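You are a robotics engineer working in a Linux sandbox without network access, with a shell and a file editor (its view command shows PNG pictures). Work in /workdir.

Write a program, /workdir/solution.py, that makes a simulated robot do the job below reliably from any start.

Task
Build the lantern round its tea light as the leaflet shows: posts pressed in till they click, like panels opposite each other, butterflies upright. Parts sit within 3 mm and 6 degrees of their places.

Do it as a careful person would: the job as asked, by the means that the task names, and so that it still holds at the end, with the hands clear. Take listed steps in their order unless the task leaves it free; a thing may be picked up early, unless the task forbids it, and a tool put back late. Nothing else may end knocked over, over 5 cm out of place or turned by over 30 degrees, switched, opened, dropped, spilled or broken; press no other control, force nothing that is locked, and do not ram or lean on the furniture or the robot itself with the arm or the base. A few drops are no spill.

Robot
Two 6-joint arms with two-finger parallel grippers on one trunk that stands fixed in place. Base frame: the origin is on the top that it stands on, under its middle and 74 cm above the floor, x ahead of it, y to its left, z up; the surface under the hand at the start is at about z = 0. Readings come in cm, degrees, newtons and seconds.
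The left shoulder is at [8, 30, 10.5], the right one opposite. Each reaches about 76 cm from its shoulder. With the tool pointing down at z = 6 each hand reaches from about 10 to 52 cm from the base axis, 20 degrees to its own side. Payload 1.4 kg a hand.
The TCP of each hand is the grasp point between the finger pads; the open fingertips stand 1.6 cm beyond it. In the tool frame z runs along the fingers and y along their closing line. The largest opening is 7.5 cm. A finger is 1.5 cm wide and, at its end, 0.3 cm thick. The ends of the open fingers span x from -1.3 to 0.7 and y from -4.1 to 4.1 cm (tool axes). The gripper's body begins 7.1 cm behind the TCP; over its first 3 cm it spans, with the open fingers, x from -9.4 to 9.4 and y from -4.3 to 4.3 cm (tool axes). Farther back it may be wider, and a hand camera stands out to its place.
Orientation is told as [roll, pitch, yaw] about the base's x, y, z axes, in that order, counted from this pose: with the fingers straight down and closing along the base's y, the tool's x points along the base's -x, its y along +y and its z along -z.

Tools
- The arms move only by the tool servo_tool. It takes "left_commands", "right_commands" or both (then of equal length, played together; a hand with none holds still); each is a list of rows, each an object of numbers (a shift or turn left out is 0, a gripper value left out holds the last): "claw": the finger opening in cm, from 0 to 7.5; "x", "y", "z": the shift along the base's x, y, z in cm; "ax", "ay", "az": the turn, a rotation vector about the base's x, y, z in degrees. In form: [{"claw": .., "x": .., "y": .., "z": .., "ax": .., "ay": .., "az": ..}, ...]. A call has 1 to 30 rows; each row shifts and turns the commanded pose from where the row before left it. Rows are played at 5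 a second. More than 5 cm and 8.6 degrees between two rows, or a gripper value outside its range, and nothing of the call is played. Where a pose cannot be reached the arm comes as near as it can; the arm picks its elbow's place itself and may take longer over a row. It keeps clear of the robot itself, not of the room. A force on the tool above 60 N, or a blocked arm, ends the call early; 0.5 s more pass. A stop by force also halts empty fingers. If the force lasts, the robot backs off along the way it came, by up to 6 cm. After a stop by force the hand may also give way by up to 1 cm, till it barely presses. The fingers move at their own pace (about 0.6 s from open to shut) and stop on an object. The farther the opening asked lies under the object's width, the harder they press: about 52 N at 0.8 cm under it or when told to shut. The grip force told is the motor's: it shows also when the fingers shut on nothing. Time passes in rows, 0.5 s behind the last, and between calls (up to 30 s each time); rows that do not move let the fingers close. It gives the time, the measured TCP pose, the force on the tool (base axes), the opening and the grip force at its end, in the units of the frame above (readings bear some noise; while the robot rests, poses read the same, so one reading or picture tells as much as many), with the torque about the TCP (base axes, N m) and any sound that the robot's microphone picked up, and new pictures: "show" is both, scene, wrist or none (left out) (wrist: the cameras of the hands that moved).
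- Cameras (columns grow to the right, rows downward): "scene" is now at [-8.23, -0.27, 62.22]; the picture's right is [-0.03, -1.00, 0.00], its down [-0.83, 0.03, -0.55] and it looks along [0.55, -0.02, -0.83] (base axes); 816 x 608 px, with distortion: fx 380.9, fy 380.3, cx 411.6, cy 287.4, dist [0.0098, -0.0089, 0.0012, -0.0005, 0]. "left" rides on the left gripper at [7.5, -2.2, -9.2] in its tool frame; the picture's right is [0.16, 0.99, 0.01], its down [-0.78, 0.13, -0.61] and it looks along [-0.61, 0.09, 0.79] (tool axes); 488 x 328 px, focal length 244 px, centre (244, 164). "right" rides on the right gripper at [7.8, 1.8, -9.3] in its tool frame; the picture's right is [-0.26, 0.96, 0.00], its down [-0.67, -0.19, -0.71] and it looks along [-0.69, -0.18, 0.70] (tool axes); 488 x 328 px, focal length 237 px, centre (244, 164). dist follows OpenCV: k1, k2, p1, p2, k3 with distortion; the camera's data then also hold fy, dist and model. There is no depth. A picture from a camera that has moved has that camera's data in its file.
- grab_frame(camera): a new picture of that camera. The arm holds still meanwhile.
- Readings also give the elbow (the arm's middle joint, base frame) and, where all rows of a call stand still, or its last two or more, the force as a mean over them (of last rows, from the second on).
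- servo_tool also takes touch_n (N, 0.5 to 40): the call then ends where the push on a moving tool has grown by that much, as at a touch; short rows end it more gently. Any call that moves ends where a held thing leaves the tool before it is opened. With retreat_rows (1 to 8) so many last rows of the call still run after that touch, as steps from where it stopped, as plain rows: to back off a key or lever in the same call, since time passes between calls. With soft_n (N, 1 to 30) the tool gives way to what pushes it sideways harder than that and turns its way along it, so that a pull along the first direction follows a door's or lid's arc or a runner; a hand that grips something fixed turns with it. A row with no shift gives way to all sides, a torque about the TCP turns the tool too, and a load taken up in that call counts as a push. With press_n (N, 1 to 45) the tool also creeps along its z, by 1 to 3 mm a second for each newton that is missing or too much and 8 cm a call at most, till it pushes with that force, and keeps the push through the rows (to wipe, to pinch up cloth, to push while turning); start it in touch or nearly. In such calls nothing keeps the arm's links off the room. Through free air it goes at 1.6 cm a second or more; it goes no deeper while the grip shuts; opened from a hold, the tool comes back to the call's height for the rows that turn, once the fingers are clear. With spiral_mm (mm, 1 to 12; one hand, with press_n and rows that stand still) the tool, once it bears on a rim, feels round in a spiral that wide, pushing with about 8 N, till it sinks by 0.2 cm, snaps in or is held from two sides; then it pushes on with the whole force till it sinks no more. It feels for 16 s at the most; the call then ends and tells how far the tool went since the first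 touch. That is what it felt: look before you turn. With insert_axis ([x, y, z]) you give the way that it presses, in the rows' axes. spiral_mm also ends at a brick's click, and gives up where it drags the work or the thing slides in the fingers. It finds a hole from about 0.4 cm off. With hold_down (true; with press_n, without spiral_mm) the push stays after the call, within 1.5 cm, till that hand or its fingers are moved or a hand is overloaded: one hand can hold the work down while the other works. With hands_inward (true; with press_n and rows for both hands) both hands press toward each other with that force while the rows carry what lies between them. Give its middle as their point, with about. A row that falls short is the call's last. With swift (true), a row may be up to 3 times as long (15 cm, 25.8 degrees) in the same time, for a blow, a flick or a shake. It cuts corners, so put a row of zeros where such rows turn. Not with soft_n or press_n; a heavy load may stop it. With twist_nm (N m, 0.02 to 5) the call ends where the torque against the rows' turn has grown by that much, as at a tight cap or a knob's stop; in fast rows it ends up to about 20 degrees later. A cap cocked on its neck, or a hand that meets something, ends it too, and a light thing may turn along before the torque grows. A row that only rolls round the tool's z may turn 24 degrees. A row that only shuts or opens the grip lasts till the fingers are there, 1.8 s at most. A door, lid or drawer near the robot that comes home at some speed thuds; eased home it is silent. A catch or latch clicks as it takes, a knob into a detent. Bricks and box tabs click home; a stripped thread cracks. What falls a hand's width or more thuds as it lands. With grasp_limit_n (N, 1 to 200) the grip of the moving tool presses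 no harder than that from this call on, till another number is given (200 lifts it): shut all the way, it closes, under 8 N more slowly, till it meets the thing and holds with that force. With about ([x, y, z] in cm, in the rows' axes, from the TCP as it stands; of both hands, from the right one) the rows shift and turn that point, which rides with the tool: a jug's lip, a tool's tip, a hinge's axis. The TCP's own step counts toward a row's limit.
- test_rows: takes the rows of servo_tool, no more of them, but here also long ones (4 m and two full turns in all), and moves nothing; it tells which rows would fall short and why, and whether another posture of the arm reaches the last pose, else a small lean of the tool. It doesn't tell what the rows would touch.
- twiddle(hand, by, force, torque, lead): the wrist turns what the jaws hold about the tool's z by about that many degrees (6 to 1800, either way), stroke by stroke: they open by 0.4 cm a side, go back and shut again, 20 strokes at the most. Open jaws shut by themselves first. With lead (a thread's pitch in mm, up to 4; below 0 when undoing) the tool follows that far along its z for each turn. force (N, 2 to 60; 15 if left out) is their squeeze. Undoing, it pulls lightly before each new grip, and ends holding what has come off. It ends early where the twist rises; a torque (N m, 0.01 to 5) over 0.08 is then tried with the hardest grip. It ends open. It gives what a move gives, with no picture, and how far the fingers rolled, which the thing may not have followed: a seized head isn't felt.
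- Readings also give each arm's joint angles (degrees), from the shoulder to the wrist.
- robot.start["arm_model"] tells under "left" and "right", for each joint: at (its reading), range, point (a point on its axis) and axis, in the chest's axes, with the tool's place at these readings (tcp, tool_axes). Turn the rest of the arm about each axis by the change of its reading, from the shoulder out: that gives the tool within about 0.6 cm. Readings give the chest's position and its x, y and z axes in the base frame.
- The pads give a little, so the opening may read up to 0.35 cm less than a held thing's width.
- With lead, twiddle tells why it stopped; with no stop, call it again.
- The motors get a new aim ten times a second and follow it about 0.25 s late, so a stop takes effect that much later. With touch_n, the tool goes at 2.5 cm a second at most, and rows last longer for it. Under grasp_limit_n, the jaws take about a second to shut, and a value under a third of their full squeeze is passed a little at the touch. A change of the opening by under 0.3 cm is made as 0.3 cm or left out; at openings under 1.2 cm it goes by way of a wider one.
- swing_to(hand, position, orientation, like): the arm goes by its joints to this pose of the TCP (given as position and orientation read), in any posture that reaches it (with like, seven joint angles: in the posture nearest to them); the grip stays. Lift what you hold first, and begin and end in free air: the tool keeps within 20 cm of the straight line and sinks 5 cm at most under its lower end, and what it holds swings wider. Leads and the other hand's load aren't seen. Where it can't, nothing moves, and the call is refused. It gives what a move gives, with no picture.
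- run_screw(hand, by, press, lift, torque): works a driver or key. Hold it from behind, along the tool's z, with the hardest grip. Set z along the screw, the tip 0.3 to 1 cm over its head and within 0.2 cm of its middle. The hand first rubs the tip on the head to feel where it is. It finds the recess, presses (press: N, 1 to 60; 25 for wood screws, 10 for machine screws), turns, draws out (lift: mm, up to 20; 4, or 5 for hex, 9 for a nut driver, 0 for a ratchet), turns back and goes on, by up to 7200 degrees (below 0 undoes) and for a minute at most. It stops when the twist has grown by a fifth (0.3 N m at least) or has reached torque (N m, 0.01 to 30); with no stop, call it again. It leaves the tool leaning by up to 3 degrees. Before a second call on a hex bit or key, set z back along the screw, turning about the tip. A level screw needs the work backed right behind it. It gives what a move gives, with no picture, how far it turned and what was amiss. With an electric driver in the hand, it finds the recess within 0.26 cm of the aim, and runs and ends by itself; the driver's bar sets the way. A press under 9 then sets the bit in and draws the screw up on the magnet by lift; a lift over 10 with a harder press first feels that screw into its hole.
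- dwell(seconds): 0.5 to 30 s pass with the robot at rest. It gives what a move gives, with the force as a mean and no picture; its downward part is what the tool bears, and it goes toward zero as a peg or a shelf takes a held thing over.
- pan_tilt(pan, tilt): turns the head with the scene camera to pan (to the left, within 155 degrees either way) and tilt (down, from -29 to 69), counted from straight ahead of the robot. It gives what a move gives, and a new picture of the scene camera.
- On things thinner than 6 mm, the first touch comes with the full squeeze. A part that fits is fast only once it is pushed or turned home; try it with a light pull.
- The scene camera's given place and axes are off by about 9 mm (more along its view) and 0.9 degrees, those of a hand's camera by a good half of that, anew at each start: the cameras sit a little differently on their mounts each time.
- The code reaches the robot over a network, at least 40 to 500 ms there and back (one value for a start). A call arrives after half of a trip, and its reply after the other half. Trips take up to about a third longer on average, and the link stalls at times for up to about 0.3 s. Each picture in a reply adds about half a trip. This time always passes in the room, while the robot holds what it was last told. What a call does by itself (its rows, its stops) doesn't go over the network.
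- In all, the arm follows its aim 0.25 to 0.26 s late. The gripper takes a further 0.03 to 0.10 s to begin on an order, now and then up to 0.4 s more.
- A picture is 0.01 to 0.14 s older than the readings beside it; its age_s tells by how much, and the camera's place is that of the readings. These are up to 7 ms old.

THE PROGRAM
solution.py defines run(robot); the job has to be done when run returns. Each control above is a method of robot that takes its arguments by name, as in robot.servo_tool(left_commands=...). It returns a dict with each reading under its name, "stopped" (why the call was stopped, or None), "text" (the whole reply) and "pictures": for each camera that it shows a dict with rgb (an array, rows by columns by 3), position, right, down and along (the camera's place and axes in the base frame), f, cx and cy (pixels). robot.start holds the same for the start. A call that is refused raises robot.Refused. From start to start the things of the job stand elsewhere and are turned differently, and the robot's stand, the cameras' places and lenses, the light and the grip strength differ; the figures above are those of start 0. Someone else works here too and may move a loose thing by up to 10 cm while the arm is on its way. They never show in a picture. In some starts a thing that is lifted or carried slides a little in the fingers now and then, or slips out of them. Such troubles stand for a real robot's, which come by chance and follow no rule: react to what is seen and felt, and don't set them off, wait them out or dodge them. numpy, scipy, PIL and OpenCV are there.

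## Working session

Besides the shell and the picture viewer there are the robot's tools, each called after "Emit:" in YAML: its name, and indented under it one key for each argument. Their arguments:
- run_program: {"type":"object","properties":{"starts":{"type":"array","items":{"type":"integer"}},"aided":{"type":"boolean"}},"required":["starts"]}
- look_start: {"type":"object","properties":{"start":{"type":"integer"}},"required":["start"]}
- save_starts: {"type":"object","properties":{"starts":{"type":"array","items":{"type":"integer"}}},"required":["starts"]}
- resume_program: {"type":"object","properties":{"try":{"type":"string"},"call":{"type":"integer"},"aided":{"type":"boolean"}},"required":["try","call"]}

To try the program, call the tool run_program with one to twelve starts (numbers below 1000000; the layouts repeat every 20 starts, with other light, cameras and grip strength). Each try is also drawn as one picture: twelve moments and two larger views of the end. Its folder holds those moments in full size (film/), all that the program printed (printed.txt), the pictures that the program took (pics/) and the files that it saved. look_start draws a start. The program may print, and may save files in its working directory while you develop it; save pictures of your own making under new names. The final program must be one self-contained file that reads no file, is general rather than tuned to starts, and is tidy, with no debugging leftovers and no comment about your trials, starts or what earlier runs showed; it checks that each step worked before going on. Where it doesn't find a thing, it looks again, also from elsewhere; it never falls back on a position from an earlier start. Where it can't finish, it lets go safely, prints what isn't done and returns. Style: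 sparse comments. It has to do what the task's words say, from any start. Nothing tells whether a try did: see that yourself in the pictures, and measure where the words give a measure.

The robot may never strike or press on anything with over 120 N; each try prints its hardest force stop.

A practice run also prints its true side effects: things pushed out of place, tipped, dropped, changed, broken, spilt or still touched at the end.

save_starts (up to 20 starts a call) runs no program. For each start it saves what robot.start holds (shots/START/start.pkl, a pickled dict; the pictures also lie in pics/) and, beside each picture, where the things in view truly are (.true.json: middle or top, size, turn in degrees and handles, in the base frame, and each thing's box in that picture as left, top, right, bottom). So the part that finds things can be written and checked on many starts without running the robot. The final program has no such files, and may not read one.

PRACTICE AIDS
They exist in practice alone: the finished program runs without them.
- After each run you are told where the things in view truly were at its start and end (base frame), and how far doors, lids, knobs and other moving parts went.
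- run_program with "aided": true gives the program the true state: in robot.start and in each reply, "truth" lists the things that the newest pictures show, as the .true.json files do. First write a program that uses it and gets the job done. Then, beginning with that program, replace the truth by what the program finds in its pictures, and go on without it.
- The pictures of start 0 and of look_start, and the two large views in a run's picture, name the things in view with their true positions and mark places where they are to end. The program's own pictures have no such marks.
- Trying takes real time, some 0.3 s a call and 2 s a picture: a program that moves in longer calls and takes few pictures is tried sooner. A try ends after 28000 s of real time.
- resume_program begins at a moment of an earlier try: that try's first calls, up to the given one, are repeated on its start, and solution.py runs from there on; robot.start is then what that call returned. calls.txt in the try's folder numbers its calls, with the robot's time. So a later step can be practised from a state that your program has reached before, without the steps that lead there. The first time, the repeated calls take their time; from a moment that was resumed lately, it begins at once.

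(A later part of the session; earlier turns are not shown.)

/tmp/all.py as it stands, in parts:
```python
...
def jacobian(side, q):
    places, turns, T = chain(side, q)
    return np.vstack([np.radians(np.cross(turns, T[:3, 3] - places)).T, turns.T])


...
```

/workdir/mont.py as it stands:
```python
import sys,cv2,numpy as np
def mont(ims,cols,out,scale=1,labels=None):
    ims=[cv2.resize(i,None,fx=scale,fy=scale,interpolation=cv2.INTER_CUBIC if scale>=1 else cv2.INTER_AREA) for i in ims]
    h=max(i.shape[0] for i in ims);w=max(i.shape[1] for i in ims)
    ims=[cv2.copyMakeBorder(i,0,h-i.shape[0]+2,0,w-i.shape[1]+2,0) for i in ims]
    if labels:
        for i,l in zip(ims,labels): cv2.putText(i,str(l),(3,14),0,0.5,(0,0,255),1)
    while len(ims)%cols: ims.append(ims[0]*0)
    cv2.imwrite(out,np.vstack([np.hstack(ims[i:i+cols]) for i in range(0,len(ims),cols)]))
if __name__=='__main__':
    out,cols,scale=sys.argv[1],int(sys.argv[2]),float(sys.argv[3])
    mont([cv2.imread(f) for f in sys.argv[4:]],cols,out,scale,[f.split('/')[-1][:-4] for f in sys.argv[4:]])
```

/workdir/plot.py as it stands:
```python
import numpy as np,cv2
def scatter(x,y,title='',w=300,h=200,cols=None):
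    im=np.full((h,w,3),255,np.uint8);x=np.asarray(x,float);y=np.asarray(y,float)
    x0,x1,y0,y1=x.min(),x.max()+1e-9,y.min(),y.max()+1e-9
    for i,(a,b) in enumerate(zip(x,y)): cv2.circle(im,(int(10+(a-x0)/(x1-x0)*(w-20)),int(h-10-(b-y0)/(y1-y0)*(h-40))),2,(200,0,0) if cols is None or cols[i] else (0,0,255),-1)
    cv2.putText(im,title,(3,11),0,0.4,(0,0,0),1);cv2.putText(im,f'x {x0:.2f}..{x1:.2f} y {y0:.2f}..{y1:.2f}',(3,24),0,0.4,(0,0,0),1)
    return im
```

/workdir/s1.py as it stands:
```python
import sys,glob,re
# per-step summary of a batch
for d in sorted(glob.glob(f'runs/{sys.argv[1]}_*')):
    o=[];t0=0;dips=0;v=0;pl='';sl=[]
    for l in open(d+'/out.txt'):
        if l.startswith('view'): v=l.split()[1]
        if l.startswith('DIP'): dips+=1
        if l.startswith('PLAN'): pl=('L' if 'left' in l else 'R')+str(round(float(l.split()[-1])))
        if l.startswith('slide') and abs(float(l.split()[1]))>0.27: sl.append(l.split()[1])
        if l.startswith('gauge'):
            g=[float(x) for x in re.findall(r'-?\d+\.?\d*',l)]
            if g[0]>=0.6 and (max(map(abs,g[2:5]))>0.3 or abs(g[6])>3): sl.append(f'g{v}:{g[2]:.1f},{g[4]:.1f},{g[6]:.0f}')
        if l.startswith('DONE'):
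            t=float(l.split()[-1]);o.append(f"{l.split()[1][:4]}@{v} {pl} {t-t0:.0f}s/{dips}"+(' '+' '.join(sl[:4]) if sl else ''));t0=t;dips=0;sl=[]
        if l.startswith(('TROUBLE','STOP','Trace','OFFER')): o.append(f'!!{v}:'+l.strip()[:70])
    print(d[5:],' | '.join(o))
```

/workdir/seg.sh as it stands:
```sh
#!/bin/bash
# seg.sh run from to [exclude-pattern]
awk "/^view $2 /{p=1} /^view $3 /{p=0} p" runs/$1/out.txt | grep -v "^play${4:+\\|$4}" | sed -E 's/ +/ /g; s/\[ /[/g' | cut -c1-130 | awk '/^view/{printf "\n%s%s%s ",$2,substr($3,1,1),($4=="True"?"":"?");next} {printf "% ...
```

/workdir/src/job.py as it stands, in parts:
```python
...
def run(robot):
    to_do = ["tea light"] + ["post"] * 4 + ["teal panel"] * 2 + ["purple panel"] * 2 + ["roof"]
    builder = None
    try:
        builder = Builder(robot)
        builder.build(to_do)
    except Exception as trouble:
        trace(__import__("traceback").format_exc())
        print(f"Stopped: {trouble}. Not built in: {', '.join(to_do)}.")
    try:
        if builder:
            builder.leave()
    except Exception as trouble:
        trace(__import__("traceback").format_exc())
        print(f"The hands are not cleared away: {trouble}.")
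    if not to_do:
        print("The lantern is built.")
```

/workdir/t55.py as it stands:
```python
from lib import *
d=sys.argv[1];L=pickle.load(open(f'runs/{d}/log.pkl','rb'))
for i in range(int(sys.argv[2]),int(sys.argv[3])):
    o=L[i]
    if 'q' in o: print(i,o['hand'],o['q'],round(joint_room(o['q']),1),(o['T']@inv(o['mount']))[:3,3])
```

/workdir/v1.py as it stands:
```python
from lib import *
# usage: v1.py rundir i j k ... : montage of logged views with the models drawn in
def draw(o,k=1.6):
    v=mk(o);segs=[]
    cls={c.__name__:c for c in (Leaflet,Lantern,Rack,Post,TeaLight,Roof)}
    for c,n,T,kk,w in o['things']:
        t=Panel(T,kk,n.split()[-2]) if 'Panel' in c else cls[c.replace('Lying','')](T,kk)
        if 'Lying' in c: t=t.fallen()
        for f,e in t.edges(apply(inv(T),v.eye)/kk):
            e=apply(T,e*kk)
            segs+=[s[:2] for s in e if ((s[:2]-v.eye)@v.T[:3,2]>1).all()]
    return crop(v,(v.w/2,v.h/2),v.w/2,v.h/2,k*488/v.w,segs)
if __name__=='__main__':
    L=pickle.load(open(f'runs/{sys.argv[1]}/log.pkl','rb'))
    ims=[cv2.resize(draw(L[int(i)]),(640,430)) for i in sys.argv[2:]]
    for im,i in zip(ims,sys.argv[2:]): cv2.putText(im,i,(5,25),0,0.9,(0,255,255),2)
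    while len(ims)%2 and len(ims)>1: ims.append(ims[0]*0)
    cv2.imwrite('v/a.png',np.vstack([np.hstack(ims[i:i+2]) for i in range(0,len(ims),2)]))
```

Emit:
run_program:
  starts: [84,96,89,90,87]
  aided: true

```text
start 84: the program ran to its end; ended at 865 s after 506 calls; force stops 0; side effects: none; picture: runs/029_start84/film.png
truly, at the start (base frame, cm): square lantern base middle [25.4, 0.4, 0.1], turned 99.0 degrees; teal butterfly panel middle [27.8, 20.5, 4.3], turned -113.0 degrees; purple flower panel middle [31.5, 18.9, 4.3], turned -113.0 degrees; teal butterfly panel middle [35.2, 17.4, 4.3], turned -113.0 degrees; purple flower panel middle [38.9, 15.8, 4.3], turned -113.0 degrees; white wax tea light middle [21.9, -18.1, 1.0], turned 58.0 degrees; lantern roof middle [33.6, -14.9, 2.6], turned 121.0 degrees; grooved post middle [25.1, 14.1, 4.3], turned 115.0 degrees; grooved post middle [28.9, 12.6, 4.3], turned 72.0 degrees; grooved post middle [32.6, 11.0, 4.3], turned -178.0 degrees; grooved post middle [36.3, 9.5, 4.3], turned -19.0 degrees; panel rack middle [32.5, 16.0, 0.3], turned -113.0 degrees; roof board middle [26.7, -20.3, -0.3], turned -91.0 degrees; lantern leaflet middle [55.0, -4.3, 12.1], turned -104.0 degrees; pink napkin middle [22.0, -53.2, 0.7], its own corners [[17.8, -55.5, -0.8], [13.7, -48.6, -0.8], [20.4, -41.7, -0.8], [31.4, -63.7, -0.8]], 32% lying open
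truly, at the end (base frame, cm): square lantern base middle [25.4, 0.4, 0.1], turned 99.0 degrees; teal butterfly panel middle [26.0, -3.2, 4.7], turned -171.0 degrees; purple flower panel middle [29.0, 1.0, 4.7], turned 99.0 degrees; teal butterfly panel middle [24.8, 4.0, 4.7], turned -170.0 degrees; purple flower panel middle [21.8, -0.2, 4.7], turned 100.0 degrees; white wax tea light middle [25.4, 0.3, 1.3], turned -33.0 degrees; lantern roof middle [25.5, 0.4, 11.2], turned -171.0 degrees; grooved post middle [28.4, 4.6, 4.4], turned 99.0 degrees; grooved post middle [29.6, -2.6, 4.4], turned 10.0 degrees; grooved post middle [21.2, 3.4, 4.4], turned 99.0 degrees; grooved post middle [22.4, -3.8, 4.4], turned -81.0 degrees; pink napkin middle [22.0, -53.2, 0.7], its own corners [[17.8, -55.5, -0.8], [13.7, -48.6, -0.8], [20.4, -41.7, -0.8], [31.4, -63.7, -0.8]], 32% lying open; roof board middle [26.7, -20.3, -0.3], turned -91.0 degrees; panel rack middle [32.5, 16.0, 0.3], turned -113.0 degrees
The lantern is built.

start 96: the program ran to its end; ended at 862 s after 472 calls; force stops 0; side effects: none; picture: runs/029_start96/film.png
truly, at the start (base frame, cm): square lantern base middle [31.3, -6.5, 0.2], turned 41.0 degrees; teal butterfly panel middle [26.5, 16.9, 4.4], turned -88.0 degrees; purple flower panel middle [30.7, 17.1, 4.4], turned -88.0 degrees; teal butterfly panel middle [34.4, 17.2, 4.4], turned -88.0 degrees; purple flower panel middle [38.6, 17.4, 4.4], turned -88.0 degrees; white wax tea light middle [25.6, -20.9, 1.1], turned 43.0 degrees; lantern roof middle [33.0, -25.8, 3.0], turned 83.0 degrees; grooved post middle [26.7, 10.1, 4.4], turned -86.0 degrees; grooved post middle [30.7, 10.2, 4.4], turned 41.0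 degrees; grooved post middle [34.7, 10.4, 4.4], turned 76.0 degrees; grooved post middle [38.7, 10.6, 4.4], turned -72.0 degrees; roof board middle [29.6, -24.2, -0.2], turned -102.0 degrees; lantern leaflet middle [53.0, -14.7, 12.2], turned -95.0 degrees; panel rack middle [32.5, 14.9, 0.4], turned -88.0 degrees; pink napkin middle [29.3, -55.0, 0.8], its own corners [[25.3, -57.8, -0.7], [20.5, -51.4, -0.7], [26.4, -43.8, -0.7], [39.8, -64.4, -0.7]], 32% lying open
truly, at the end (base frame, cm): square lantern base middle [31.3, -6.6, 0.2], turned 42.0 degrees; teal butterfly panel middle [33.7, -9.3, 4.8], turned -138.0 degrees; purple flower panel middle [28.6, -9.0, 4.8], turned -48.0 degrees; teal butterfly panel middle [28.9, -3.8, 4.8], turned -138.0 degrees; purple flower panel middle [34.0, -4.1, 4.8], turned -48.0 degrees; lantern roof middle [31.4, -6.5, 11.2], turned 132.0 degrees; grooved post middle [36.4, -6.8, 4.5], turned -137.0 degrees; grooved post middle [31.0, -11.6, 4.5], turned -49.0 degrees; grooved post middle [26.2, -6.3, 4.5], turned 42.0 degrees; grooved post middle [31.6, -1.5, 4.5], turned -139.0 degrees; pink napkin middle [29.3, -55.0, 0.8], its own corners [[25.3, -57.8, -0.7], [20.5, -51.4, -0.7], [26.4, -43.8, -0.7], [39.8, -64.4, -0.7]], 32% lying open; roof board middle [29.6, -24.2, -0.2], turned -102.0 degrees; panel rack middle [32.5, 14.9, 0.4], turned -88.0 degrees; lantern leaflet middle [53.0, -14.7, 12.2], turned -95.0 degrees
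The lantern is built.

start 89: the program ran to its end; ended at 1004 s after 555 calls; force stops 0; side effects: none; picture: runs/029_start89/film.png
truly, at the start (base frame, cm): square lantern base middle [26.3, -6.1, 0.4], turned -13.0 degrees; teal butterfly panel middle [27.8, 15.9, 4.8], turned -107.0 degrees; purple flower panel middle [31.8, 14.7, 4.8], turned -107.0 degrees; teal butterfly panel middle [35.9, 13.5, 4.8], turned -107.0 degrees; purple flower panel middle [39.9, 12.3, 4.8], turned -107.0 degrees; white wax tea light middle [27.1, -25.8, 1.4], turned 37.0 degrees; lantern roof middle [35.6, -21.8, 3.4], turned -171.0 degrees; grooved post middle [25.5, 9.1, 4.8], turned 19.0 degrees; grooved post middle [29.5, 7.9, 4.8], turned 106.0 degrees; grooved post middle [33.6, 6.7, 4.8], turned -149.0 degrees; grooved post middle [37.6, 5.5, 4.8], turned -152.0 degrees; roof board middle [30.0, -22.5, 0.0], turned -91.0 degrees; panel rack middle [32.9, 11.9, 0.5], turned -107.0 degrees; lantern leaflet middle [55.1, 4.9, 11.9], turned -89.0 degrees; pink napkin middle [30.0, -57.4, 0.9], its own corners [[26.0, -60.2, -0.6], [21.2, -53.7, -0.6], [27.2, -46.1, -0.6], [40.3, -66.9, -0.6]], 32% lying open
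truly, at the end (base frame, cm): square lantern base middle [26.3, -6.1, 0.4], turned -13.0 degrees; teal butterfly panel middle [29.9, -6.9, 5.2], turned -103.0 degrees; purple flower panel middle [25.4, -9.8, 5.2], turned -13.0 degrees; teal butterfly panel middle [22.6, -5.2, 5.2], turned -103.0 degrees; purple flower panel middle [27.1, -2.4, 5.2], turned -13.0 degrees; lantern roof middle [26.3, -6.1, 12.0], turned -104.0 degrees; grooved post middle [30.8, -3.3, 4.9], turned 77.0 degrees; grooved post middle [29.1, -10.7, 4.9], turned 166.0 degrees; grooved post middle [23.4, -1.5, 4.9], turned 167.0 degrees; grooved post middle [21.7, -8.9, 4.9], turned 167.0 degrees; pink napkin middle [30.0, -57.4, 0.9], its own corners [[26.0, -60.2, -0.6], [21.2, -53.7, -0.6], [27.2, -46.1, -0.6], [40.3, -66.9, -0.6]], 32% lying open; roof board middle [30.0, -22.5, 0.0], turned -91.0 degrees; panel rack middle [32.7, 12.0, 0.5], turned -106.0 degrees
The lantern is built.

start 90: the program ran to its end; ended at 1311 s after 685 calls; force stops 0; side effects: none; picture: runs/029_start90/film.png
truly, at the start (base frame, cm): square lantern base middle [29.3, 1.1, 0.4], turned 151.0 degrees; teal butterfly panel middle [25.8, 23.7, 4.5], turned -101.0 degrees; purple flower panel middle [29.8, 22.9, 4.5], turned -101.0 degrees; teal butterfly panel middle [33.4, 22.2, 4.5], turned -101.0 degrees; purple flower panel middle [37.2, 21.5, 4.5], turned -101.0 degrees; white wax tea light middle [20.4, -18.6, 1.2], turned 54.0 degrees; lantern roof middle [34.2, -23.1, 2.9], turned -94.0 degrees; grooved post middle [24.5, 17.1, 4.5], turned 160.0 degrees; grooved post middle [28.3, 16.4, 4.5], turned -48.0 degrees; grooved post middle [32.2, 15.6, 4.5],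 turned 44.0 degrees; grooved post middle [36.0, 14.9, 4.5], turned 88.0 degrees; panel rack middle [31.1, 20.4, 0.5], turned -101.0 degrees; roof board middle [28.0, -18.6, 0.0], turned -90.0 degrees; pink napkin middle [26.6, -49.9, 1.0], its own corners [[22.5, -52.5, -0.5], [18.0, -45.9, -0.5], [24.2, -38.6, -0.5], [36.6, -59.7, -0.5]], 32% lying open; lantern leaflet middle [53.4, 2.2, 11.8], turned -87.0 degrees
truly, at the end (base frame, cm): square lantern base middle [29.3, 1.2, 0.4], turned 150.0 degrees; teal butterfly panel middle [32.4, -0.6, 4.8], turned -120.0 degrees; purple flower panel middle [27.5, -1.9, 4.8], turned -30.0 degrees; teal butterfly panel middle [26.3, 2.9, 4.8], turned -120.0 degrees; purple flower panel middle [31.0, 4.2, 4.8], turned -30.0 degrees; lantern roof middle [29.4, 1.2, 11.1], turned -30.0 degrees; grooved post middle [34.1, 2.5, 4.5], turned 150.0 degrees; grooved post middle [28.0, 6.0, 4.5], turned 60.0 degrees; grooved post middle [24.5, -0.1, 4.5], turned 60.0 degrees; grooved post middle [30.6, -3.6, 4.5], turned 60.0 degrees; pink napkin middle [26.6, -49.9, 1.0], its own corners [[22.5, -52.5, -0.5], [18.0, -45.9, -0.5], [24.2, -38.6, -0.5], [36.6, -59.7, -0.5]], 32% lying open; panel rack middle [31.1, 20.4, 0.5], turned -101.0 degrees; roof board middle [28.0, -18.6, 0.0], turned -90.0 degrees
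The lantern is built.

start 87: the program ran to its end; ended at 889 s after 456 calls; force stops 0; side effects: none; picture: runs/029_start87/film.png
truly, at the start (base frame, cm): square lantern base middle [30.5, -13.5, 0.6], turned 11.0 degrees; teal butterfly panel middle [29.1, 10.3, 4.7], turned -114.0 degrees; purple flower panel middle [32.5, 8.8, 4.7], turned -114.0 degrees; teal butterfly panel middle [36.2, 7.1, 4.7], turned -114.0 degrees; purple flower panel middle [39.6, 5.6, 4.7], turned -114.0 degrees; white wax tea light middle [23.4, -27.6, 1.4], turned -126.0 degrees; lantern roof middle [34.0, -30.5, 3.3], turned -141.0 degrees; grooved post middle [26.2, 4.2, 4.7], turned 130.0 degrees; grooved post middle [29.8, 2.6, 4.7], turned -154.0 degrees; grooved post middle [33.3, 1.1, 4.7], turned -83.0 degrees; grooved post middle [36.9, -0.5, 4.7], turned 36.0 degrees; roof board middle [29.0, -29.6, 0.2], turned -99.0 degrees; lantern leaflet middle [58.2, -15.1, 12.1], turned -92.0 degrees; panel rack middle [33.4, 6.0, 0.8], turned -114.0 degrees; pink napkin middle [26.6, -64.2, 1.2], its own corners [[22.4, -66.7, -0.3], [18.0, -60.0, -0.3], [24.4, -52.8, -0.3], [36.3, -74.3, -0.3]], 32% lying open
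truly, at the end (base frame, cm): square lantern base middle [30.6, -13.5, 0.6], turned 12.0 degrees; purple flower panel middle [29.9, -10.0, 5.1], turned -168.0 degrees; teal butterfly panel middle [27.1, -14.2, 5.1], turned -78.0 degrees; lantern roof middle [30.6, -13.5, 11.4], turned -168.0 degrees; grooved post middle [27.9, -17.7, 4.8], turned 102.0 degrees; grooved post middle [33.3, -9.3, 4.8], turned -78.0 degrees; grooved post middle [26.4, -10.8, 4.8], turned 12.0 degrees; roof board middle [29.0, -29.6, 0.2], turned -99.0 degrees; pink napkin middle [26.6, -64.2, 1.2], its own corners [[22.4, -66.7, -0.3], [18.0, -60.0, -0.3], [24.4, -52.8, -0.3], [36.3, -74.3, -0.3]], 32% lying open; panel rack middle [33.4, 6.0, 0.8], turned -114.0 degrees
The lantern is built.
```

```bash
cd /workdir && python3 s1.py 029 | cut -c1-420; cat > t56.py <<'EOF'
from lib import *
for d in sorted(glob.glob(f'runs/{sys.argv[1]}_start*')):
    P=pickle.load(open(d+'/plays.pkl','rb'))
    for side in (1,-1):
        Q=[p for p in P if p[0]==side]
        lk=[(p[4]-p[3]) for p,b in zip(Q[1:],Q) if p[1]=='look' and b[1]=='tap']
        if len(lk)<3: continue
        lk=np.array(lk);runs=[];n=0
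        for p in Q:
            if p[1]=='tap': n+=1
            elif n: runs.append(n);n=0
        print(d[-2:],side,len(lk),'drift>.04',(abs(lk)>0.04).sum(0),'taps',round(np.mean(runs),1),'full',sum(r>=14 for r in runs),'lead',Q[-1][6][0],Q[-1][6][1],'brk',Q[-1][7][0],Q[-1][7][1])
EOF
python3 t56.py 029 | sed -E 's/ +/ /g'
```

```text
029_start84 tea@24 R3 150s/3 | post@36 L15 93s/1 | post@45 L15 60s/1 | post@54 L15 55s/1 | post@66 L15 103s/2 | teal@78 L22 94s/1 | teal@87 L22 61s/1 | purp@96 L16 68s/1 | purp@104 L16 72s/1 | roof@120 R18 99s/1
029_start87 tea@17 R3 84s/1 | post@29 R15 90s/1 | post@38 R15 72s/1 | post@46 R22 61s/1 | post@55 R15 80s/1 | teal@66 R22 180s/1 | teal@76 R22 85s/1 | purp@85 R16 114s/1 | purp@94 R22 67s/1 | roof@103 R10 50s/1
029_start89 tea@17 R3 77s/1 | post@25 R22 68s/1 | post@34 R15 66s/1 | post@47 L15 103s/1 | post@56 L15 73s/1 | teal@64 L22 99s/1 | teal@73 L29 68s/1 | purp@85 L22 154s/1 | purp@100 L29 224s/1 | roof@109 R10 64s/1
029_start90 tea@17 R3 98s/1 | post@31 L15 119s/2 | post@40 L15 69s/1 | post@48 L15 66s/1 | post@59 L15 85s/2 | teal@100 L16 453s/10 g64:0.3,-0.7,-1 | teal@109 L22 80s/1 | purp@121 L16 180s/1 g113:-0.0,-0.3,0 | purp@129 L16 84s/1 | roof@139 R18 69s/1
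029_start96 tea@17 R3 78s/1 | post@26 R15 65s/1 | post@36 R30 83s/1 | post@49 L15 105s/1 | post@57 L15 56s/1 | teal@67 R36 137s/1 | !!69:TROUBLE a pose is out of the right arm's reach | teal@80 R22 119s/1 | purp@88 L22 70s/1 | purp@98 L22 80s/1 | roof@107 R10 62s/1
84 1 19 drift>.04 [4 2 2 2 1 2] taps 3.6 full 3 lead [-0.17 -1.33 -1.31 -0.44 -0.58 -0.42] [0.52 0.83 1.12 0.96 0.86 1.01] brk [0.59 2.16 1.9 0.68 1.45 0.98] [0.75 1.54 1.9 0.89 1.13 1.14]
84 -1 9 drift>.04 [0 0 0 0 1 1] taps 6.1 full 4 lead [-0.51 -0.89 -0.14 -1.48 -0.75 -0.63] [0.42 0.39 1.63 0.27 0.66 0.7 ] brk [0.99 2.98 1.9 1.24 1.49 0.91] [1.01 1.23 1.58 1.04 1.12 0.89]
87 -1 23 drift>.04 [3 2 2 2 0 2] taps 4.7 full 6 lead [-0.74 -0.33 -2.7 -0.22 -0.65 -0.88] [ 0.11 1.56 -0.4 1.63 0.7 0.62] brk [1.17 2.42 1.9 1.62 1.02 1.09] [0.93 1.2 1.84 1.26 1.15 1.16]
89 1 18 drift>.04 [5 3 3 3 1 2] taps 7.4 full 10 lead [-0.13 -1.15 -1.82 -0.45 -0.56 -0.35] [0.73 1.58 0.37 1.07 1.12 1.32] brk [1.63 1.82 2.62 0.59 0.92 1.31] [0.48 2.9 2.07 1.78 1.57 1.18]
89 -1 4 drift>.04 [1 0 0 0 0 1] taps 2.9 full 0 lead [-0.27 -0.88 -1.37 -0.79 -0.61 -0.28] [0.52 1.2 0.48 0.58 0.74 0.96] brk [0.94 1.98 1.9 1.16 1.14 0.85] [1.28 1.7 1.9 0.92 1.38 0.93]
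90 1 35 drift>.04 [2 1 1 1 1 2] taps 5.4 full 7 lead [-0.61 -0.68 -2. -0.86 -1.04 -1.11] [0.17 1.27 0.09 0.61 0.56 0.19] brk [0.78 1.94 1.92 1.05 1.04 0.92] [1.28 2.48 1.61 1.53 1.22 0.91]
90 -1 3 drift>.04 [0 0 1 1 0 0] taps 3.0 full 0 lead [-0.4 -1.1 -1.14 -0.97 -0.68 -0.41] [0.4 0.79 0.95 1.02 0.77 0.62] brk [0.86 2.35 1.9 1.27 1.18 0.94] [0.49 1.71 1.9 1.13 0.92 0.77]
96 1 7 drift>.04 [0 0 0 0 0 0] taps 3.0 full 0 lead [-0.25 -1.19 -1.37 -0.53 -0.67 -0.52] [0.36 1.18 0.86 0.7 0.64 0.77] brk [0.66 2.2 1.9 1.66 0.83 0.85] [0.54 1.74 1.9 1.15 1.06 0.78]
96 -1 11 drift>.04 [4 1 1 0 0 2] taps 5.1 full 3 lead [-0.3 -1.38 -0.23 -1.29 -0.52 -0.32] [0.4 0.12 1.55 0.61 1.05 0.7 ] brk [0.68 1.85 1.9 0.93 1.51 1.2 ] [1.17 1.57 2.5 1.5 1.2 0.82]
```

```bash
cd /workdir && cat plot.py | head -20; cat > t57.py <<'EOF'
from lib import *
d,side=sys.argv[1],int(sys.argv[2])
Q=[p for p in pickle.load(open(f'runs/{d}/plays.pkl','rb')) if p[0]==side]
if len(sys.argv)==3:
    for p in Q[::18]: print(round(p[2]),p[8],jacobian(side,p[4])@p[6].mean(0),p[6].mean(0))
else:
    for p in Q:
        if int(sys.argv[3])<=p[8]<=int(sys.argv[4]): print(p[1][:3],p[8],'want',p[5][-1]-p[5][0] if p[1]=='tap' else '', 'went',p[4]-p[3],'off',p[5][-1]-p[4])
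EOF
python3 t57.py 029_start87 -1 | sed -E 's/ +/ /g'; python3 t57.py 029_start89 1 92 93| sed -E 's/ +/ /g'
```

```text
import numpy as np,cv2
def scatter(x,y,title='',w=300,h=200,cols=None):
    im=np.full((h,w,3),255,np.uint8);x=np.asarray(x,float);y=np.asarray(y,float)
    x0,x1,y0,y1=x.min(),x.max()+1e-9,y.min(),y.max()+1e-9
    for i,(a,b) in enumerate(zip(x,y)): cv2.circle(im,(int(10+(a-x0)/(x1-x0)*(w-20)),int(h-10-(b-y0)/(y1-y0)*(h-40))),2,(200,0,0) if cols is None or cols[i] else (0,0,255),-1)
    cv2.putText(im,title,(3,11),0,0.4,(0,0,0),1);cv2.putText(im,f'x {x0:.2f}..{x1:.2f} y {y0:.2f}..{y1:.2f}',(3,24),0,0.4,(0,0,0),1)
    return im
15 4 [0. 0. 0. 0. 0. 0.] [0. 0. 0. 0. 0. 0.]
56 12 [ 0.06 0.01 0.07 0.05 -0.14 -0.03] [-0.03 -0.04 -0.13 0.02 0.03 0. ]
88 18 [ 0.05 -0.03 0.12 0.13 -0.17 -0.03] [-0.06 -0.1 -0.12 0.02 0.03 -0.05]
129 24 [ 0.14 -0.01 0.07 0.1 -0.26 -0.02] [-0.11 -0.02 -0.14 -0.12 -0.01 -0.09]
158 28 [ 0.14 -0.01 0.07 0.11 -0.26 -0.02] [-0.11 -0.02 -0.14 -0.12 -0.01 -0.09]
196 33 [ 0.17 0.06 0.08 0.25 -0.24 0.02] [-0.12 0.05 -0.27 -0.08 0.01 -0.15]
228 37 [ 0.25 0.04 0.12 0.13 -0.34 0.01] [-0.14 0.13 -0.4 -0.08 0.01 -0.15]
267 42 [ 0.23 0.07 0.12 0.15 -0.2 0.03] [-0.16 0.24 -0.59 0.08 0. -0.2 ]
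300 46 [ 0.29 0.05 0.13 0.13 -0.19 0.05] [-0.23 0.29 -0.62 0.08 -0.06 -0.27]
336 50 [ 0.3 -0. 0.06 0.13 -0.13 0.1 ] [-0.27 0.4 -0.74 0.18 -0.09 -0.36]
369 54 [ 0.32 0.09 0.19 0.16 -0.16 0.1 ] [-0.28 0.36 -0.82 0.22 -0.08 -0.37]
427 59 [ 0.37 0.01 0.09 0.14 -0.16 0.06] [-0.32 0.51 -1.03 0.41 -0.09 -0.38]
463 61 [ 0.39 0.02 0.2 0.2 -0.25 0.03] [-0.39 0.58 -1.02 0.33 -0.08 -0.47]
493 62 [ 0.39 0.02 0.21 0.2 -0.25 0.03] [-0.39 0.58 -1.02 0.33 -0.08 -0.47]
521 63 [ 0.39 0.02 0.2 0.2 -0.25 0.03] [-0.39 0.58 -1.02 0.33 -0.08 -0.47]
551 66 [ 0.41 0.03 0.21 0.2 -0.25 0.03] [-0.39 0.58 -1.02 0.33 -0.08 -0.47]
591 70 [ 0.43 0.04 0.11 0.09 -0.11 0. ] [-0.42 0.55 -1.11 0.52 -0.1 -0.42]
626 74 [ 0.38 -0.06 0.24 0.18 -0.2 -0.04] [-0.41 0.59 -1.27 0.6 -0.1 -0.4 ]
662 78 [ 0.38 -0.03 0.06 0.08 -0.07 -0.04] [-0.39 0.7 -1.37 0.61 -0.07 -0.34]
698 82 [ 0.38 -0.01 0.31 0.08 -0.13 -0.08] [-0.43 0.61 -1.4 0.63 -0.05 -0.34]
727 83 [ 0.38 -0.01 0.32 0.08 -0.13 -0.08] [-0.43 0.61 -1.4 0.63 -0.05 -0.34]
758 85 [ 0.46 0.06 0.3 0.07 -0.13 -0.08] [-0.43 0.59 -1.35 0.61 -0.05 -0.34]
798 90 [ 0.39 -0.04 0.39 0. -0.15 -0.06] [-0.38 0.74 -1.57 0.69 -0.04 -0.32]
828 94 [ 0.51 0.04 0.38 0.03 -0.21 -0.07] [-0.34 0.68 -1.47 0.59 -0.02 -0.28]
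867 101 [ 0.39 0.02 0.4 0.11 -0.27 -0.19] [-0.32 0.56 -1.57 0.73 0.03 -0.13]
tap 92 want [-0.21 0.15 0. 0. 0. 0.27] went [-0.12 -0.04 0.74 -0.19 -0.12 0.34] off [ 0.21 0.22 -1.27 0.44 0.31 0.45]
tap 92 want [-0.24 0. -0.41 0. 0. 0.16] went [-0.26 0.05 -0.07 -0.01 -0.03 0.11] off [ 0.33 -0.01 -0.87 0.26 0.22 0.57]
tap 92 want [-0.15 0. -0.41 0. 0. 0.04] went [ 0.01 0.08 -0.37 0.03 0.05 0.19] off [ 0.14 -0.04 -0.57 0.22 0.14 0.38]
tap 92 want [0. 0. 0. 0. 0.28 0. ] went [ 0.06 -0.15 0.24 -0.15 0.49 -0.05] off [ 0.24 0.18 -0.77 0.39 -0.02 0.57]
tap 92 want [ 0. 0. 0. 0. -0.16 0. ] went [-0.01 0.07 -0.14 0.09 -0.64 -0. ] off [ 0.31 -0.04 -0.39 0.16 0.67 0.52]
tap 92 want [0. 0. 0. 0. 0.39 0. ] went [-0. 0. 0.03 -0.01 0.42 0.01] off [ 0.3 0.03 -0.57 0.25 0.16 0.51]
tap 92 want [0. 0. 0. 0. 0.06 0. ] went [-0.01 0.01 -0.01 -0. -0. -0.01] off [ 0.31 0.03 -0.52 0.25 0.25 0.53]
tap 92 want [0. 0. 0. 0. 0.06 0. ] went [ 0.01 -0.1 0.17 -0.14 0.08 -0.01] off [ 0.29 0.14 -0.7 0.39 0.17 0.53]
tap 92 want [ 0. -0.08 0. 0. 0. 0. ] went [-0.01 -0.15 0.13 0.06 0.03 0.1 ] off [ 0.31 0.1 -0.66 0.19 0.16 0.42]
tap 92 want [ 0. 0. 0. -0.08 0. 0. ] went [-0. 0.06 0.13 -0.07 -0.04 -0.05] off [ 0.3 -0.02 -0.66 0.24 0.23 0.57]
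tap 92 want [ 0. 0. -0.21 0. 0. 0. ] went [ 0.01 -0.02 0.06 -0.15 0.04 0.06] off [ 0.29 0.06 -0.8 0.39 0.15 0.46]
tap 92 want [ 0. 0. -0.11 0. 0. 0. ] went [-0.07 -0.09 0.25 -0.19 -0.02 -0.07] off [ 0.37 0.12 -0.9 0.44 0.21 0.59]
tap 92 want [ 0. -0.2 0. -0.06 0. 0. ] went [ 0.03 -0.32 0.58 -0.4 0.02 -0.02] off [ 0.27 0.15 -1.11 0.59 0.17 0.54]
tap 92 want [ 0. -0.1 -0.2 0. -0.08 -0.23] went [-0. -0.52 0.64 -0.24 -0.23 -0.31] off [ 0.3 0.46 -1.37 0.49 0.34 0.61]
loo 92 want went [ 0.03 -0.23 0.37 -0.28 0.02 -0.03] off [ 0.27 0.26 -0.9 0.53 0.17 0.54]
tap 93 want [ 0. 0.24 -0.49 0. -0.31 0. ] went [-0.01 0.21 -0.33 -0.03 -0.39 0.02] off [ 0.31 0.07 -0.69 0.28 0.27 0.5 ]
tap 93 want [ 0. 0. -0.24 0. 0. -0.2 ] went [-0.06 -0.1 0.99 -0.95 -0.18 -0.34] off [ 0.36 0.13 -1.75 1.19 0.37 0.66]
tap 93 want [ 0. -0.53 0. 0.06 0.16 0. ] went [ 0.08 -0.94 1.02 -0.63 0.09 0.14] off [ 0.22 0.44 -1.55 0.93 0.26 0.38]
tap 93 want [ 0. 0. -0.22 0. 0.14 -0.17] went [ 0.11 0. -0.01 -0.04 0.22 -0.01] off [ 0.19 0.03 -0.74 0.29 0.11 0.36]
tap 93 want [ 0. -0.09 -0.12 0. -0.05 0. ] went [ 0. -0.01 -0.45 0.06 -0.19 0.04] off [ 0.3 -0.05 -0.2 0.19 0.33 0.48]
tap 93 want [ 0. 0. 0. 0.21 0. -0.09] went [-0.02 0.03 -0.01 0.51 0.04 0. ] off [ 0.32 0. -0.52 -0.05 0.15 0.42]
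tap 93 want [ 0. 0.28 -0.39 0. 0.06 0. ] went [ 0.01 0.03 -0.02 -0.07 0.08 -0.02] off [ 0.29 0.28 -0.89 0.32 0.17 0.53]
tap 93 want [ 0. 0.27 -0.35 0. 0. 0. ] went [ 0.01 0.03 0.03 -0.05 0. 0.01] off [ 0.29 0.27 -0.9 0.3 0.19 0.51]
tap 93 want [ 0. 0.2 -0.28 0. 0. 0. ] went [ 0.01 0.39 -0.35 0.11 -0.01 0.06] off [ 0.29 -0.15 -0.46 0.13 0.2 0.46]
tap 93 want [ 0. -0.17 0. 0. 0. -0.09] went [ 0.01 0.04 -0.06 0.04 0.01 -0.16] off [ 0.29 -0.18 -0.47 0.21 0.18 0.59]
tap 93 want [ 0. -0.17 0. 0. 0. -0.08] went [ 0. -0. -0.02 0.03 0.01 -0.17] off [ 0.3 -0.13 -0.51 0.22 0.18 0.61]
tap 93 want [ 0. -0.16 0. 0. 0. 0.13] went [ 0.07 -0.01 0.01 0.01 0.02 0.24] off [ 0.23 -0.12 -0.54 0.23 0.17 0.4 ]
tap 93 want [ 0. -0.17 0. 0. 0. 0.05] went [ 0.04 -0.12 0.14 -0.13 -0.09 0.08] off [ 0.26 -0.01 -0.67 0.38 0.28 0.48]
tap 93 want [ 0. -0.12 0. 0. 0.09 -0.07] went [ 0.02 0.02 -0.03 0. 0.12 -0.26] off [ 0.28 -0.1 -0.5 0.25 0.16 0.71]
loo 93 want went [0. 0. 0. 0. 0. 0.] off [ 0.3 0.04 -0.53 0.25 0.19 0.52]
```

```bash
cd /workdir && python3 t55.py 029_start89 91 95;python3 t55.py 029_start96 67 72; ./seg.sh 029_start96 68 72 "track" | cut -c1-200; ./seg.sh 029_start90 61 101 "candidates\|landmark\|track" | sed -E 's/teal panel//g' | cut -c1-180 | grep -E "HOVER|DIP|^6[1-5]"
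```

```text
91 left [ 67.41  28.69  58.01  76.28 111.16  48.73] 11.7 [24.55 -9.45 17.51]
92 left [ 67.08  27.35  60.76  74.63 111.22  48.97] 13.4 [24.55 -9.16 17.26]
93 left [ 67.35  26.93  61.65  73.49 110.94  48.61] 14.5 [24.49 -9.33 17.19]
94 left [ 66.79  27.56  60.38  74.54 110.88  49.06] 13.5 [24.68 -9.28 17.29]
67 right [ 43.31  13.31  71.42  83.7   78.4  -41.44] 4.3 [31.52 -6.13 20.42]
68 right [64.3 45.9 21.2 83.5 88.4  1.4] 4.5 [27.88 14.84 20.83]
69 right [ 64.77  51.01  31.86  75.23  78.47 -24.48] 12.8 [27.78 17.31 12.27]
70 right [64.65 44.4  28.97 80.89 88.73  1.3 ] 7.1 [27.52 14.49 18.59]
71 right [ 64.64  49.99  32.38  74.17  78.95 -24.04] 13.8 [27.93 17.49 12.92]

68r spot teal panel 0.96 72 [-0.22 -0.06 -0. -0. 0.03 1.56]; PLAN teal panel 3.78 right [-0.42 0. -1.83] 22.0; 
69r spot teal panel 0.88 91 [0.08 -0.17 -0. 0.02 -0.39 -0.36]; TROUBLE a pose is out of the right arm's reach ; 
70r spot teal panel 0.96 80 [0. -0.01 -0. -0.02 0.34 -0.19]; PLAN teal panel 3.77 right [-0.42 0. -1.83] 22.0; 
71r spot teal panel 0.9 94 [0. 0.01 -0. 0.01 -0.25 0.22]; 
61l spot  0.89 82 [-0.04 0. 0. -0.11 -0.67 -0.34]; 
62l at [0.05 -0.05 0.11 0.03 -0.11 -0.2 ]; 
63l gauge 0.72 141 [-0.15 0.02 -0.03 -0.35 0.51 0.05]; 
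64l gauge 0.89 170 [0.27 0.01 -0.66 0.26 -1.05 0.08]; 
65l gauge 0.91 171 [0.01 0.01 -0. -0.06 -0.05 0.02]; 
66l gauge 0.92 172 [0. -0.01 -0. -0.05 0.02 -0.26]; HOVER True [-0.52 -0.14 2.73 -1.93 2.17 -2.14]; 
67l gauge 0.91 158 [-0.12 0.01 0.06 -0.09 0.51 0.44]; DIP  0 [-1.43 -0.41 -8.32 -22.07 13.16 2.59] [-0.7 -0.4 -0.9]; lower 6.0 6.07 [2.5 -3. 2.1]; lower 4.42 4.33 [2.4 -1.6 1.1]; l
70l gauge 0.88 169 [-0. 0.01 0. 0.01 -0.03 0.14]; HOVER True [0.26 0.11 1.82 -2.67 -0.33 2.12]; 
71l gauge 0.92 164 [-0.12 -0.02 0.05 -0.15 0.59 -0.2 ]; DIP  1 [-1.53 -0.15 -7.23 -19.12 11.86 0.28] [0.7 0.6 1. ]; lower 6.09 6.1 [1.7 -2.2 1.9]; lower 4.48 4.42 [2.7 -2.4 1.3]; l
73l gauge 0.89 170 [0. -0.01 -0. -0.01 0.01 -0.07]; HOVER True [-0.19 -0.59 2.47 1.81 0.28 0.37]; 
74l gauge 0.88 165 [-0.11 0.01 0.05 -0.14 0.5 0.28]; DIP  2 [-1.44 -0.62 -3.75 -10.31 9.23 2.93] [0.8 -0.5 1.4]; 
77l gauge 0.84 162 [-0. -0. 0. -0.01 0. -0.05]; HOVER True [-0.09 0.16 2.67 0.1 1.9 2.01]; 
78l gauge 0.92 168 [-0.1 0. 0.05 -0.16 0.48 0.17]; DIP  3 [-1.26 -0.52 -5.13 -15.16 12.42 3.11] [1.1 0.1 0.3]; lower 6.26 6.37 [2.4 -2.7 1.8]; lower 4.61 4.67 [2.7 -1.7 2.1]; lower
80l gauge 0.91 175 [-0.01 0.02 0. 0.02 -0.02 0.32]; HOVER True [0.37 -1.11 2.93 -3.01 1.87 1.13]; 
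81l gauge 0.91 167 [-0.1 0. 0.04 -0.12 0.43 0.18]; DIP  4 [-0.11 -0.54 -5.39 -15.9 11.58 1.98] [3.1 -1.5 1.3]; lower 6.24 6.23 [2.2 -1.7 3. ]; lower 4.59 4.9 [1.1 -1.2 1.3]; lower 
84l gauge 0.88 169 [-0.01 0.01 0.01 0.07 -0.02 0.17]; HOVER True [-0.94 0.51 2.39 -0.99 1.59 3.45]; 
85l gauge 0.88 153 [-0.09 0.01 0.04 -0.08 0.41 0.29]; DIP  5 [-1.1 -0.4 -9.89 -22.43 14.37 3.7 ] [0.8 0.4 0.6]; lower 5.88 5.77 [2.5 -2.9 1.1]; lower 4.32 4.65 [2.3 -1.7 1.4]; lowe
88l gauge 0.88 169 [0.01 -0.01 -0. 0.03 0. -0.15]; HOVER True [1.09 -0.59 2.87 1.13 3.87 -2.63]; 
89l gauge 0.93 174 [-0.08 0.01 0.04 -0.09 0.36 0.23]; DIP  6 [0.47 -0.49 -3.5 -9.41 12.5 -1.75] [0.8 0.5 0.2]; 
91l gauge 0.9 172 [0. -0. 0. 0.03 -0.01 0.01]; HOVER True [-0.21 -1.03 2.95 0.38 0.76 0.5 ]; 
92l gauge 0.9 177 [-0.14 0.01 0.06 -0.12 0.61 0.31]; DIP  7 [-0.98 -1.95 -1.96 -10.06 12.64 0.93] [1.8 -2.1 2.4]; 
94l gauge 0.86 165 [0. -0.01 -0. -0.02 0. -0.21]; HOVER True [-0.14 0.91 2.53 -2.03 1.73 -3.52]; 
95l gauge 0.89 158 [-0.08 -0. 0.03 -0.16 0.39 0.05]; DIP  8 [-1.13 0.03 -7.5 -20.95 12.86 -4.05] [1.6 -0.3 -0.3]; lower 6.07 6.17 [2.9 -2.7 2. ]; lower 4.46 4.28 [2.3 -2.4 0.5]; lo
98l gauge 0.89 171 [0.01 -0.01 -0. 0.05 0.01 -0.21]; HOVER True [0.74 -0.82 2. 1.16 0.91 -1.28]; 
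99l gauge 0.93 161 [-0.08 0.01 0.04 -0.18 0.33 0.27]; DIP  9 [0.26 -0.42 -9.19 -17.59 12.1 0.47] [1.7 -0.5 -0.4]; lower 5.94 6.07 [2.7 -2.6 2.5]; lower 4.36 4.3 [3. -3. 1.2]; lower
```

```bash
cd /workdir && awk '/^view 66 /{p=1} /^view 101 /{p=0} p' runs/029_start90/out.txt | grep -E "^(lower|DIP)" | sed -E 's/ +/ /g; s/\[ /[/g; s/lower//' | awk '/^DIP/{printf "\n";next}{printf "%s;",$0}'; python3 v1.py 029_start90 63 66 67 100
```

```text
 6.0 6.07 [2.5 -3. 2.1]; 4.42 4.33 [2.4 -1.6 1.1]; 2.83 2.87 [2.3 -0.5 1.6]; 1.24 1.79 [1.7 -2.3 6.4]; -0.35 0.58 [-0.8 -1.7 9.4];
 6.09 6.1 [1.7 -2.2 1.9]; 4.48 4.42 [2.7 -2.4 1.3]; 2.87 2.79 [2.7 -2.1 1. ]; 1.26 1.66 [0.9 0.2 3.1]; -0.35 0.5 [-0.9 0. 5.4];

 6.26 6.37 [2.4 -2.7 1.8]; 4.61 4.67 [2.7 -1.7 2.1]; 2.96 3.12 [2.2 -1.3 1.5]; 1.3 1.59 [0.5 0.8 1.5]; -0.35 0.57 [0.7 -0.1 7.5];
 6.24 6.23 [2.2 -1.7 3. ]; 4.59 4.9 [1.1 -1.2 1.3]; 2.95 3.26 [-0.6 -0.3 1.4]; 1.3 1.44 [0.4 0.1 2.5]; -0.35 0.51 [1.6 -0.8 9. ];
 5.88 5.77 [2.5 -2.9 1.1]; 4.32 4.65 [2.3 -1.7 1.4]; 2.76 2.78 [1.2 -0.9 1.6]; 1.21 1.44 [1. 0.5 2.4]; -0.35 0.57 [1.7 -1. 8.3];


 6.07 6.17 [2.9 -2.7 2. ]; 4.46 4.28 [2.3 -2.4 0.5]; 2.86 2.76 [1.7 -1.7 1. ]; 1.25 1.8 [0.6 0.3 1.1]; -0.35 0.44 [0.3 -1.8 6.8];
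 5.94 6.07 [2.7 -2.6 2.5]; 4.36 4.3 [3. -3. 1.2]; 2.79 2.81 [1.7 -1.4 2.5]; 1.22 1.45 [2.2 -0.3 2.8]; -0.35 0.34 [-0.6 1.1 4.1];
```

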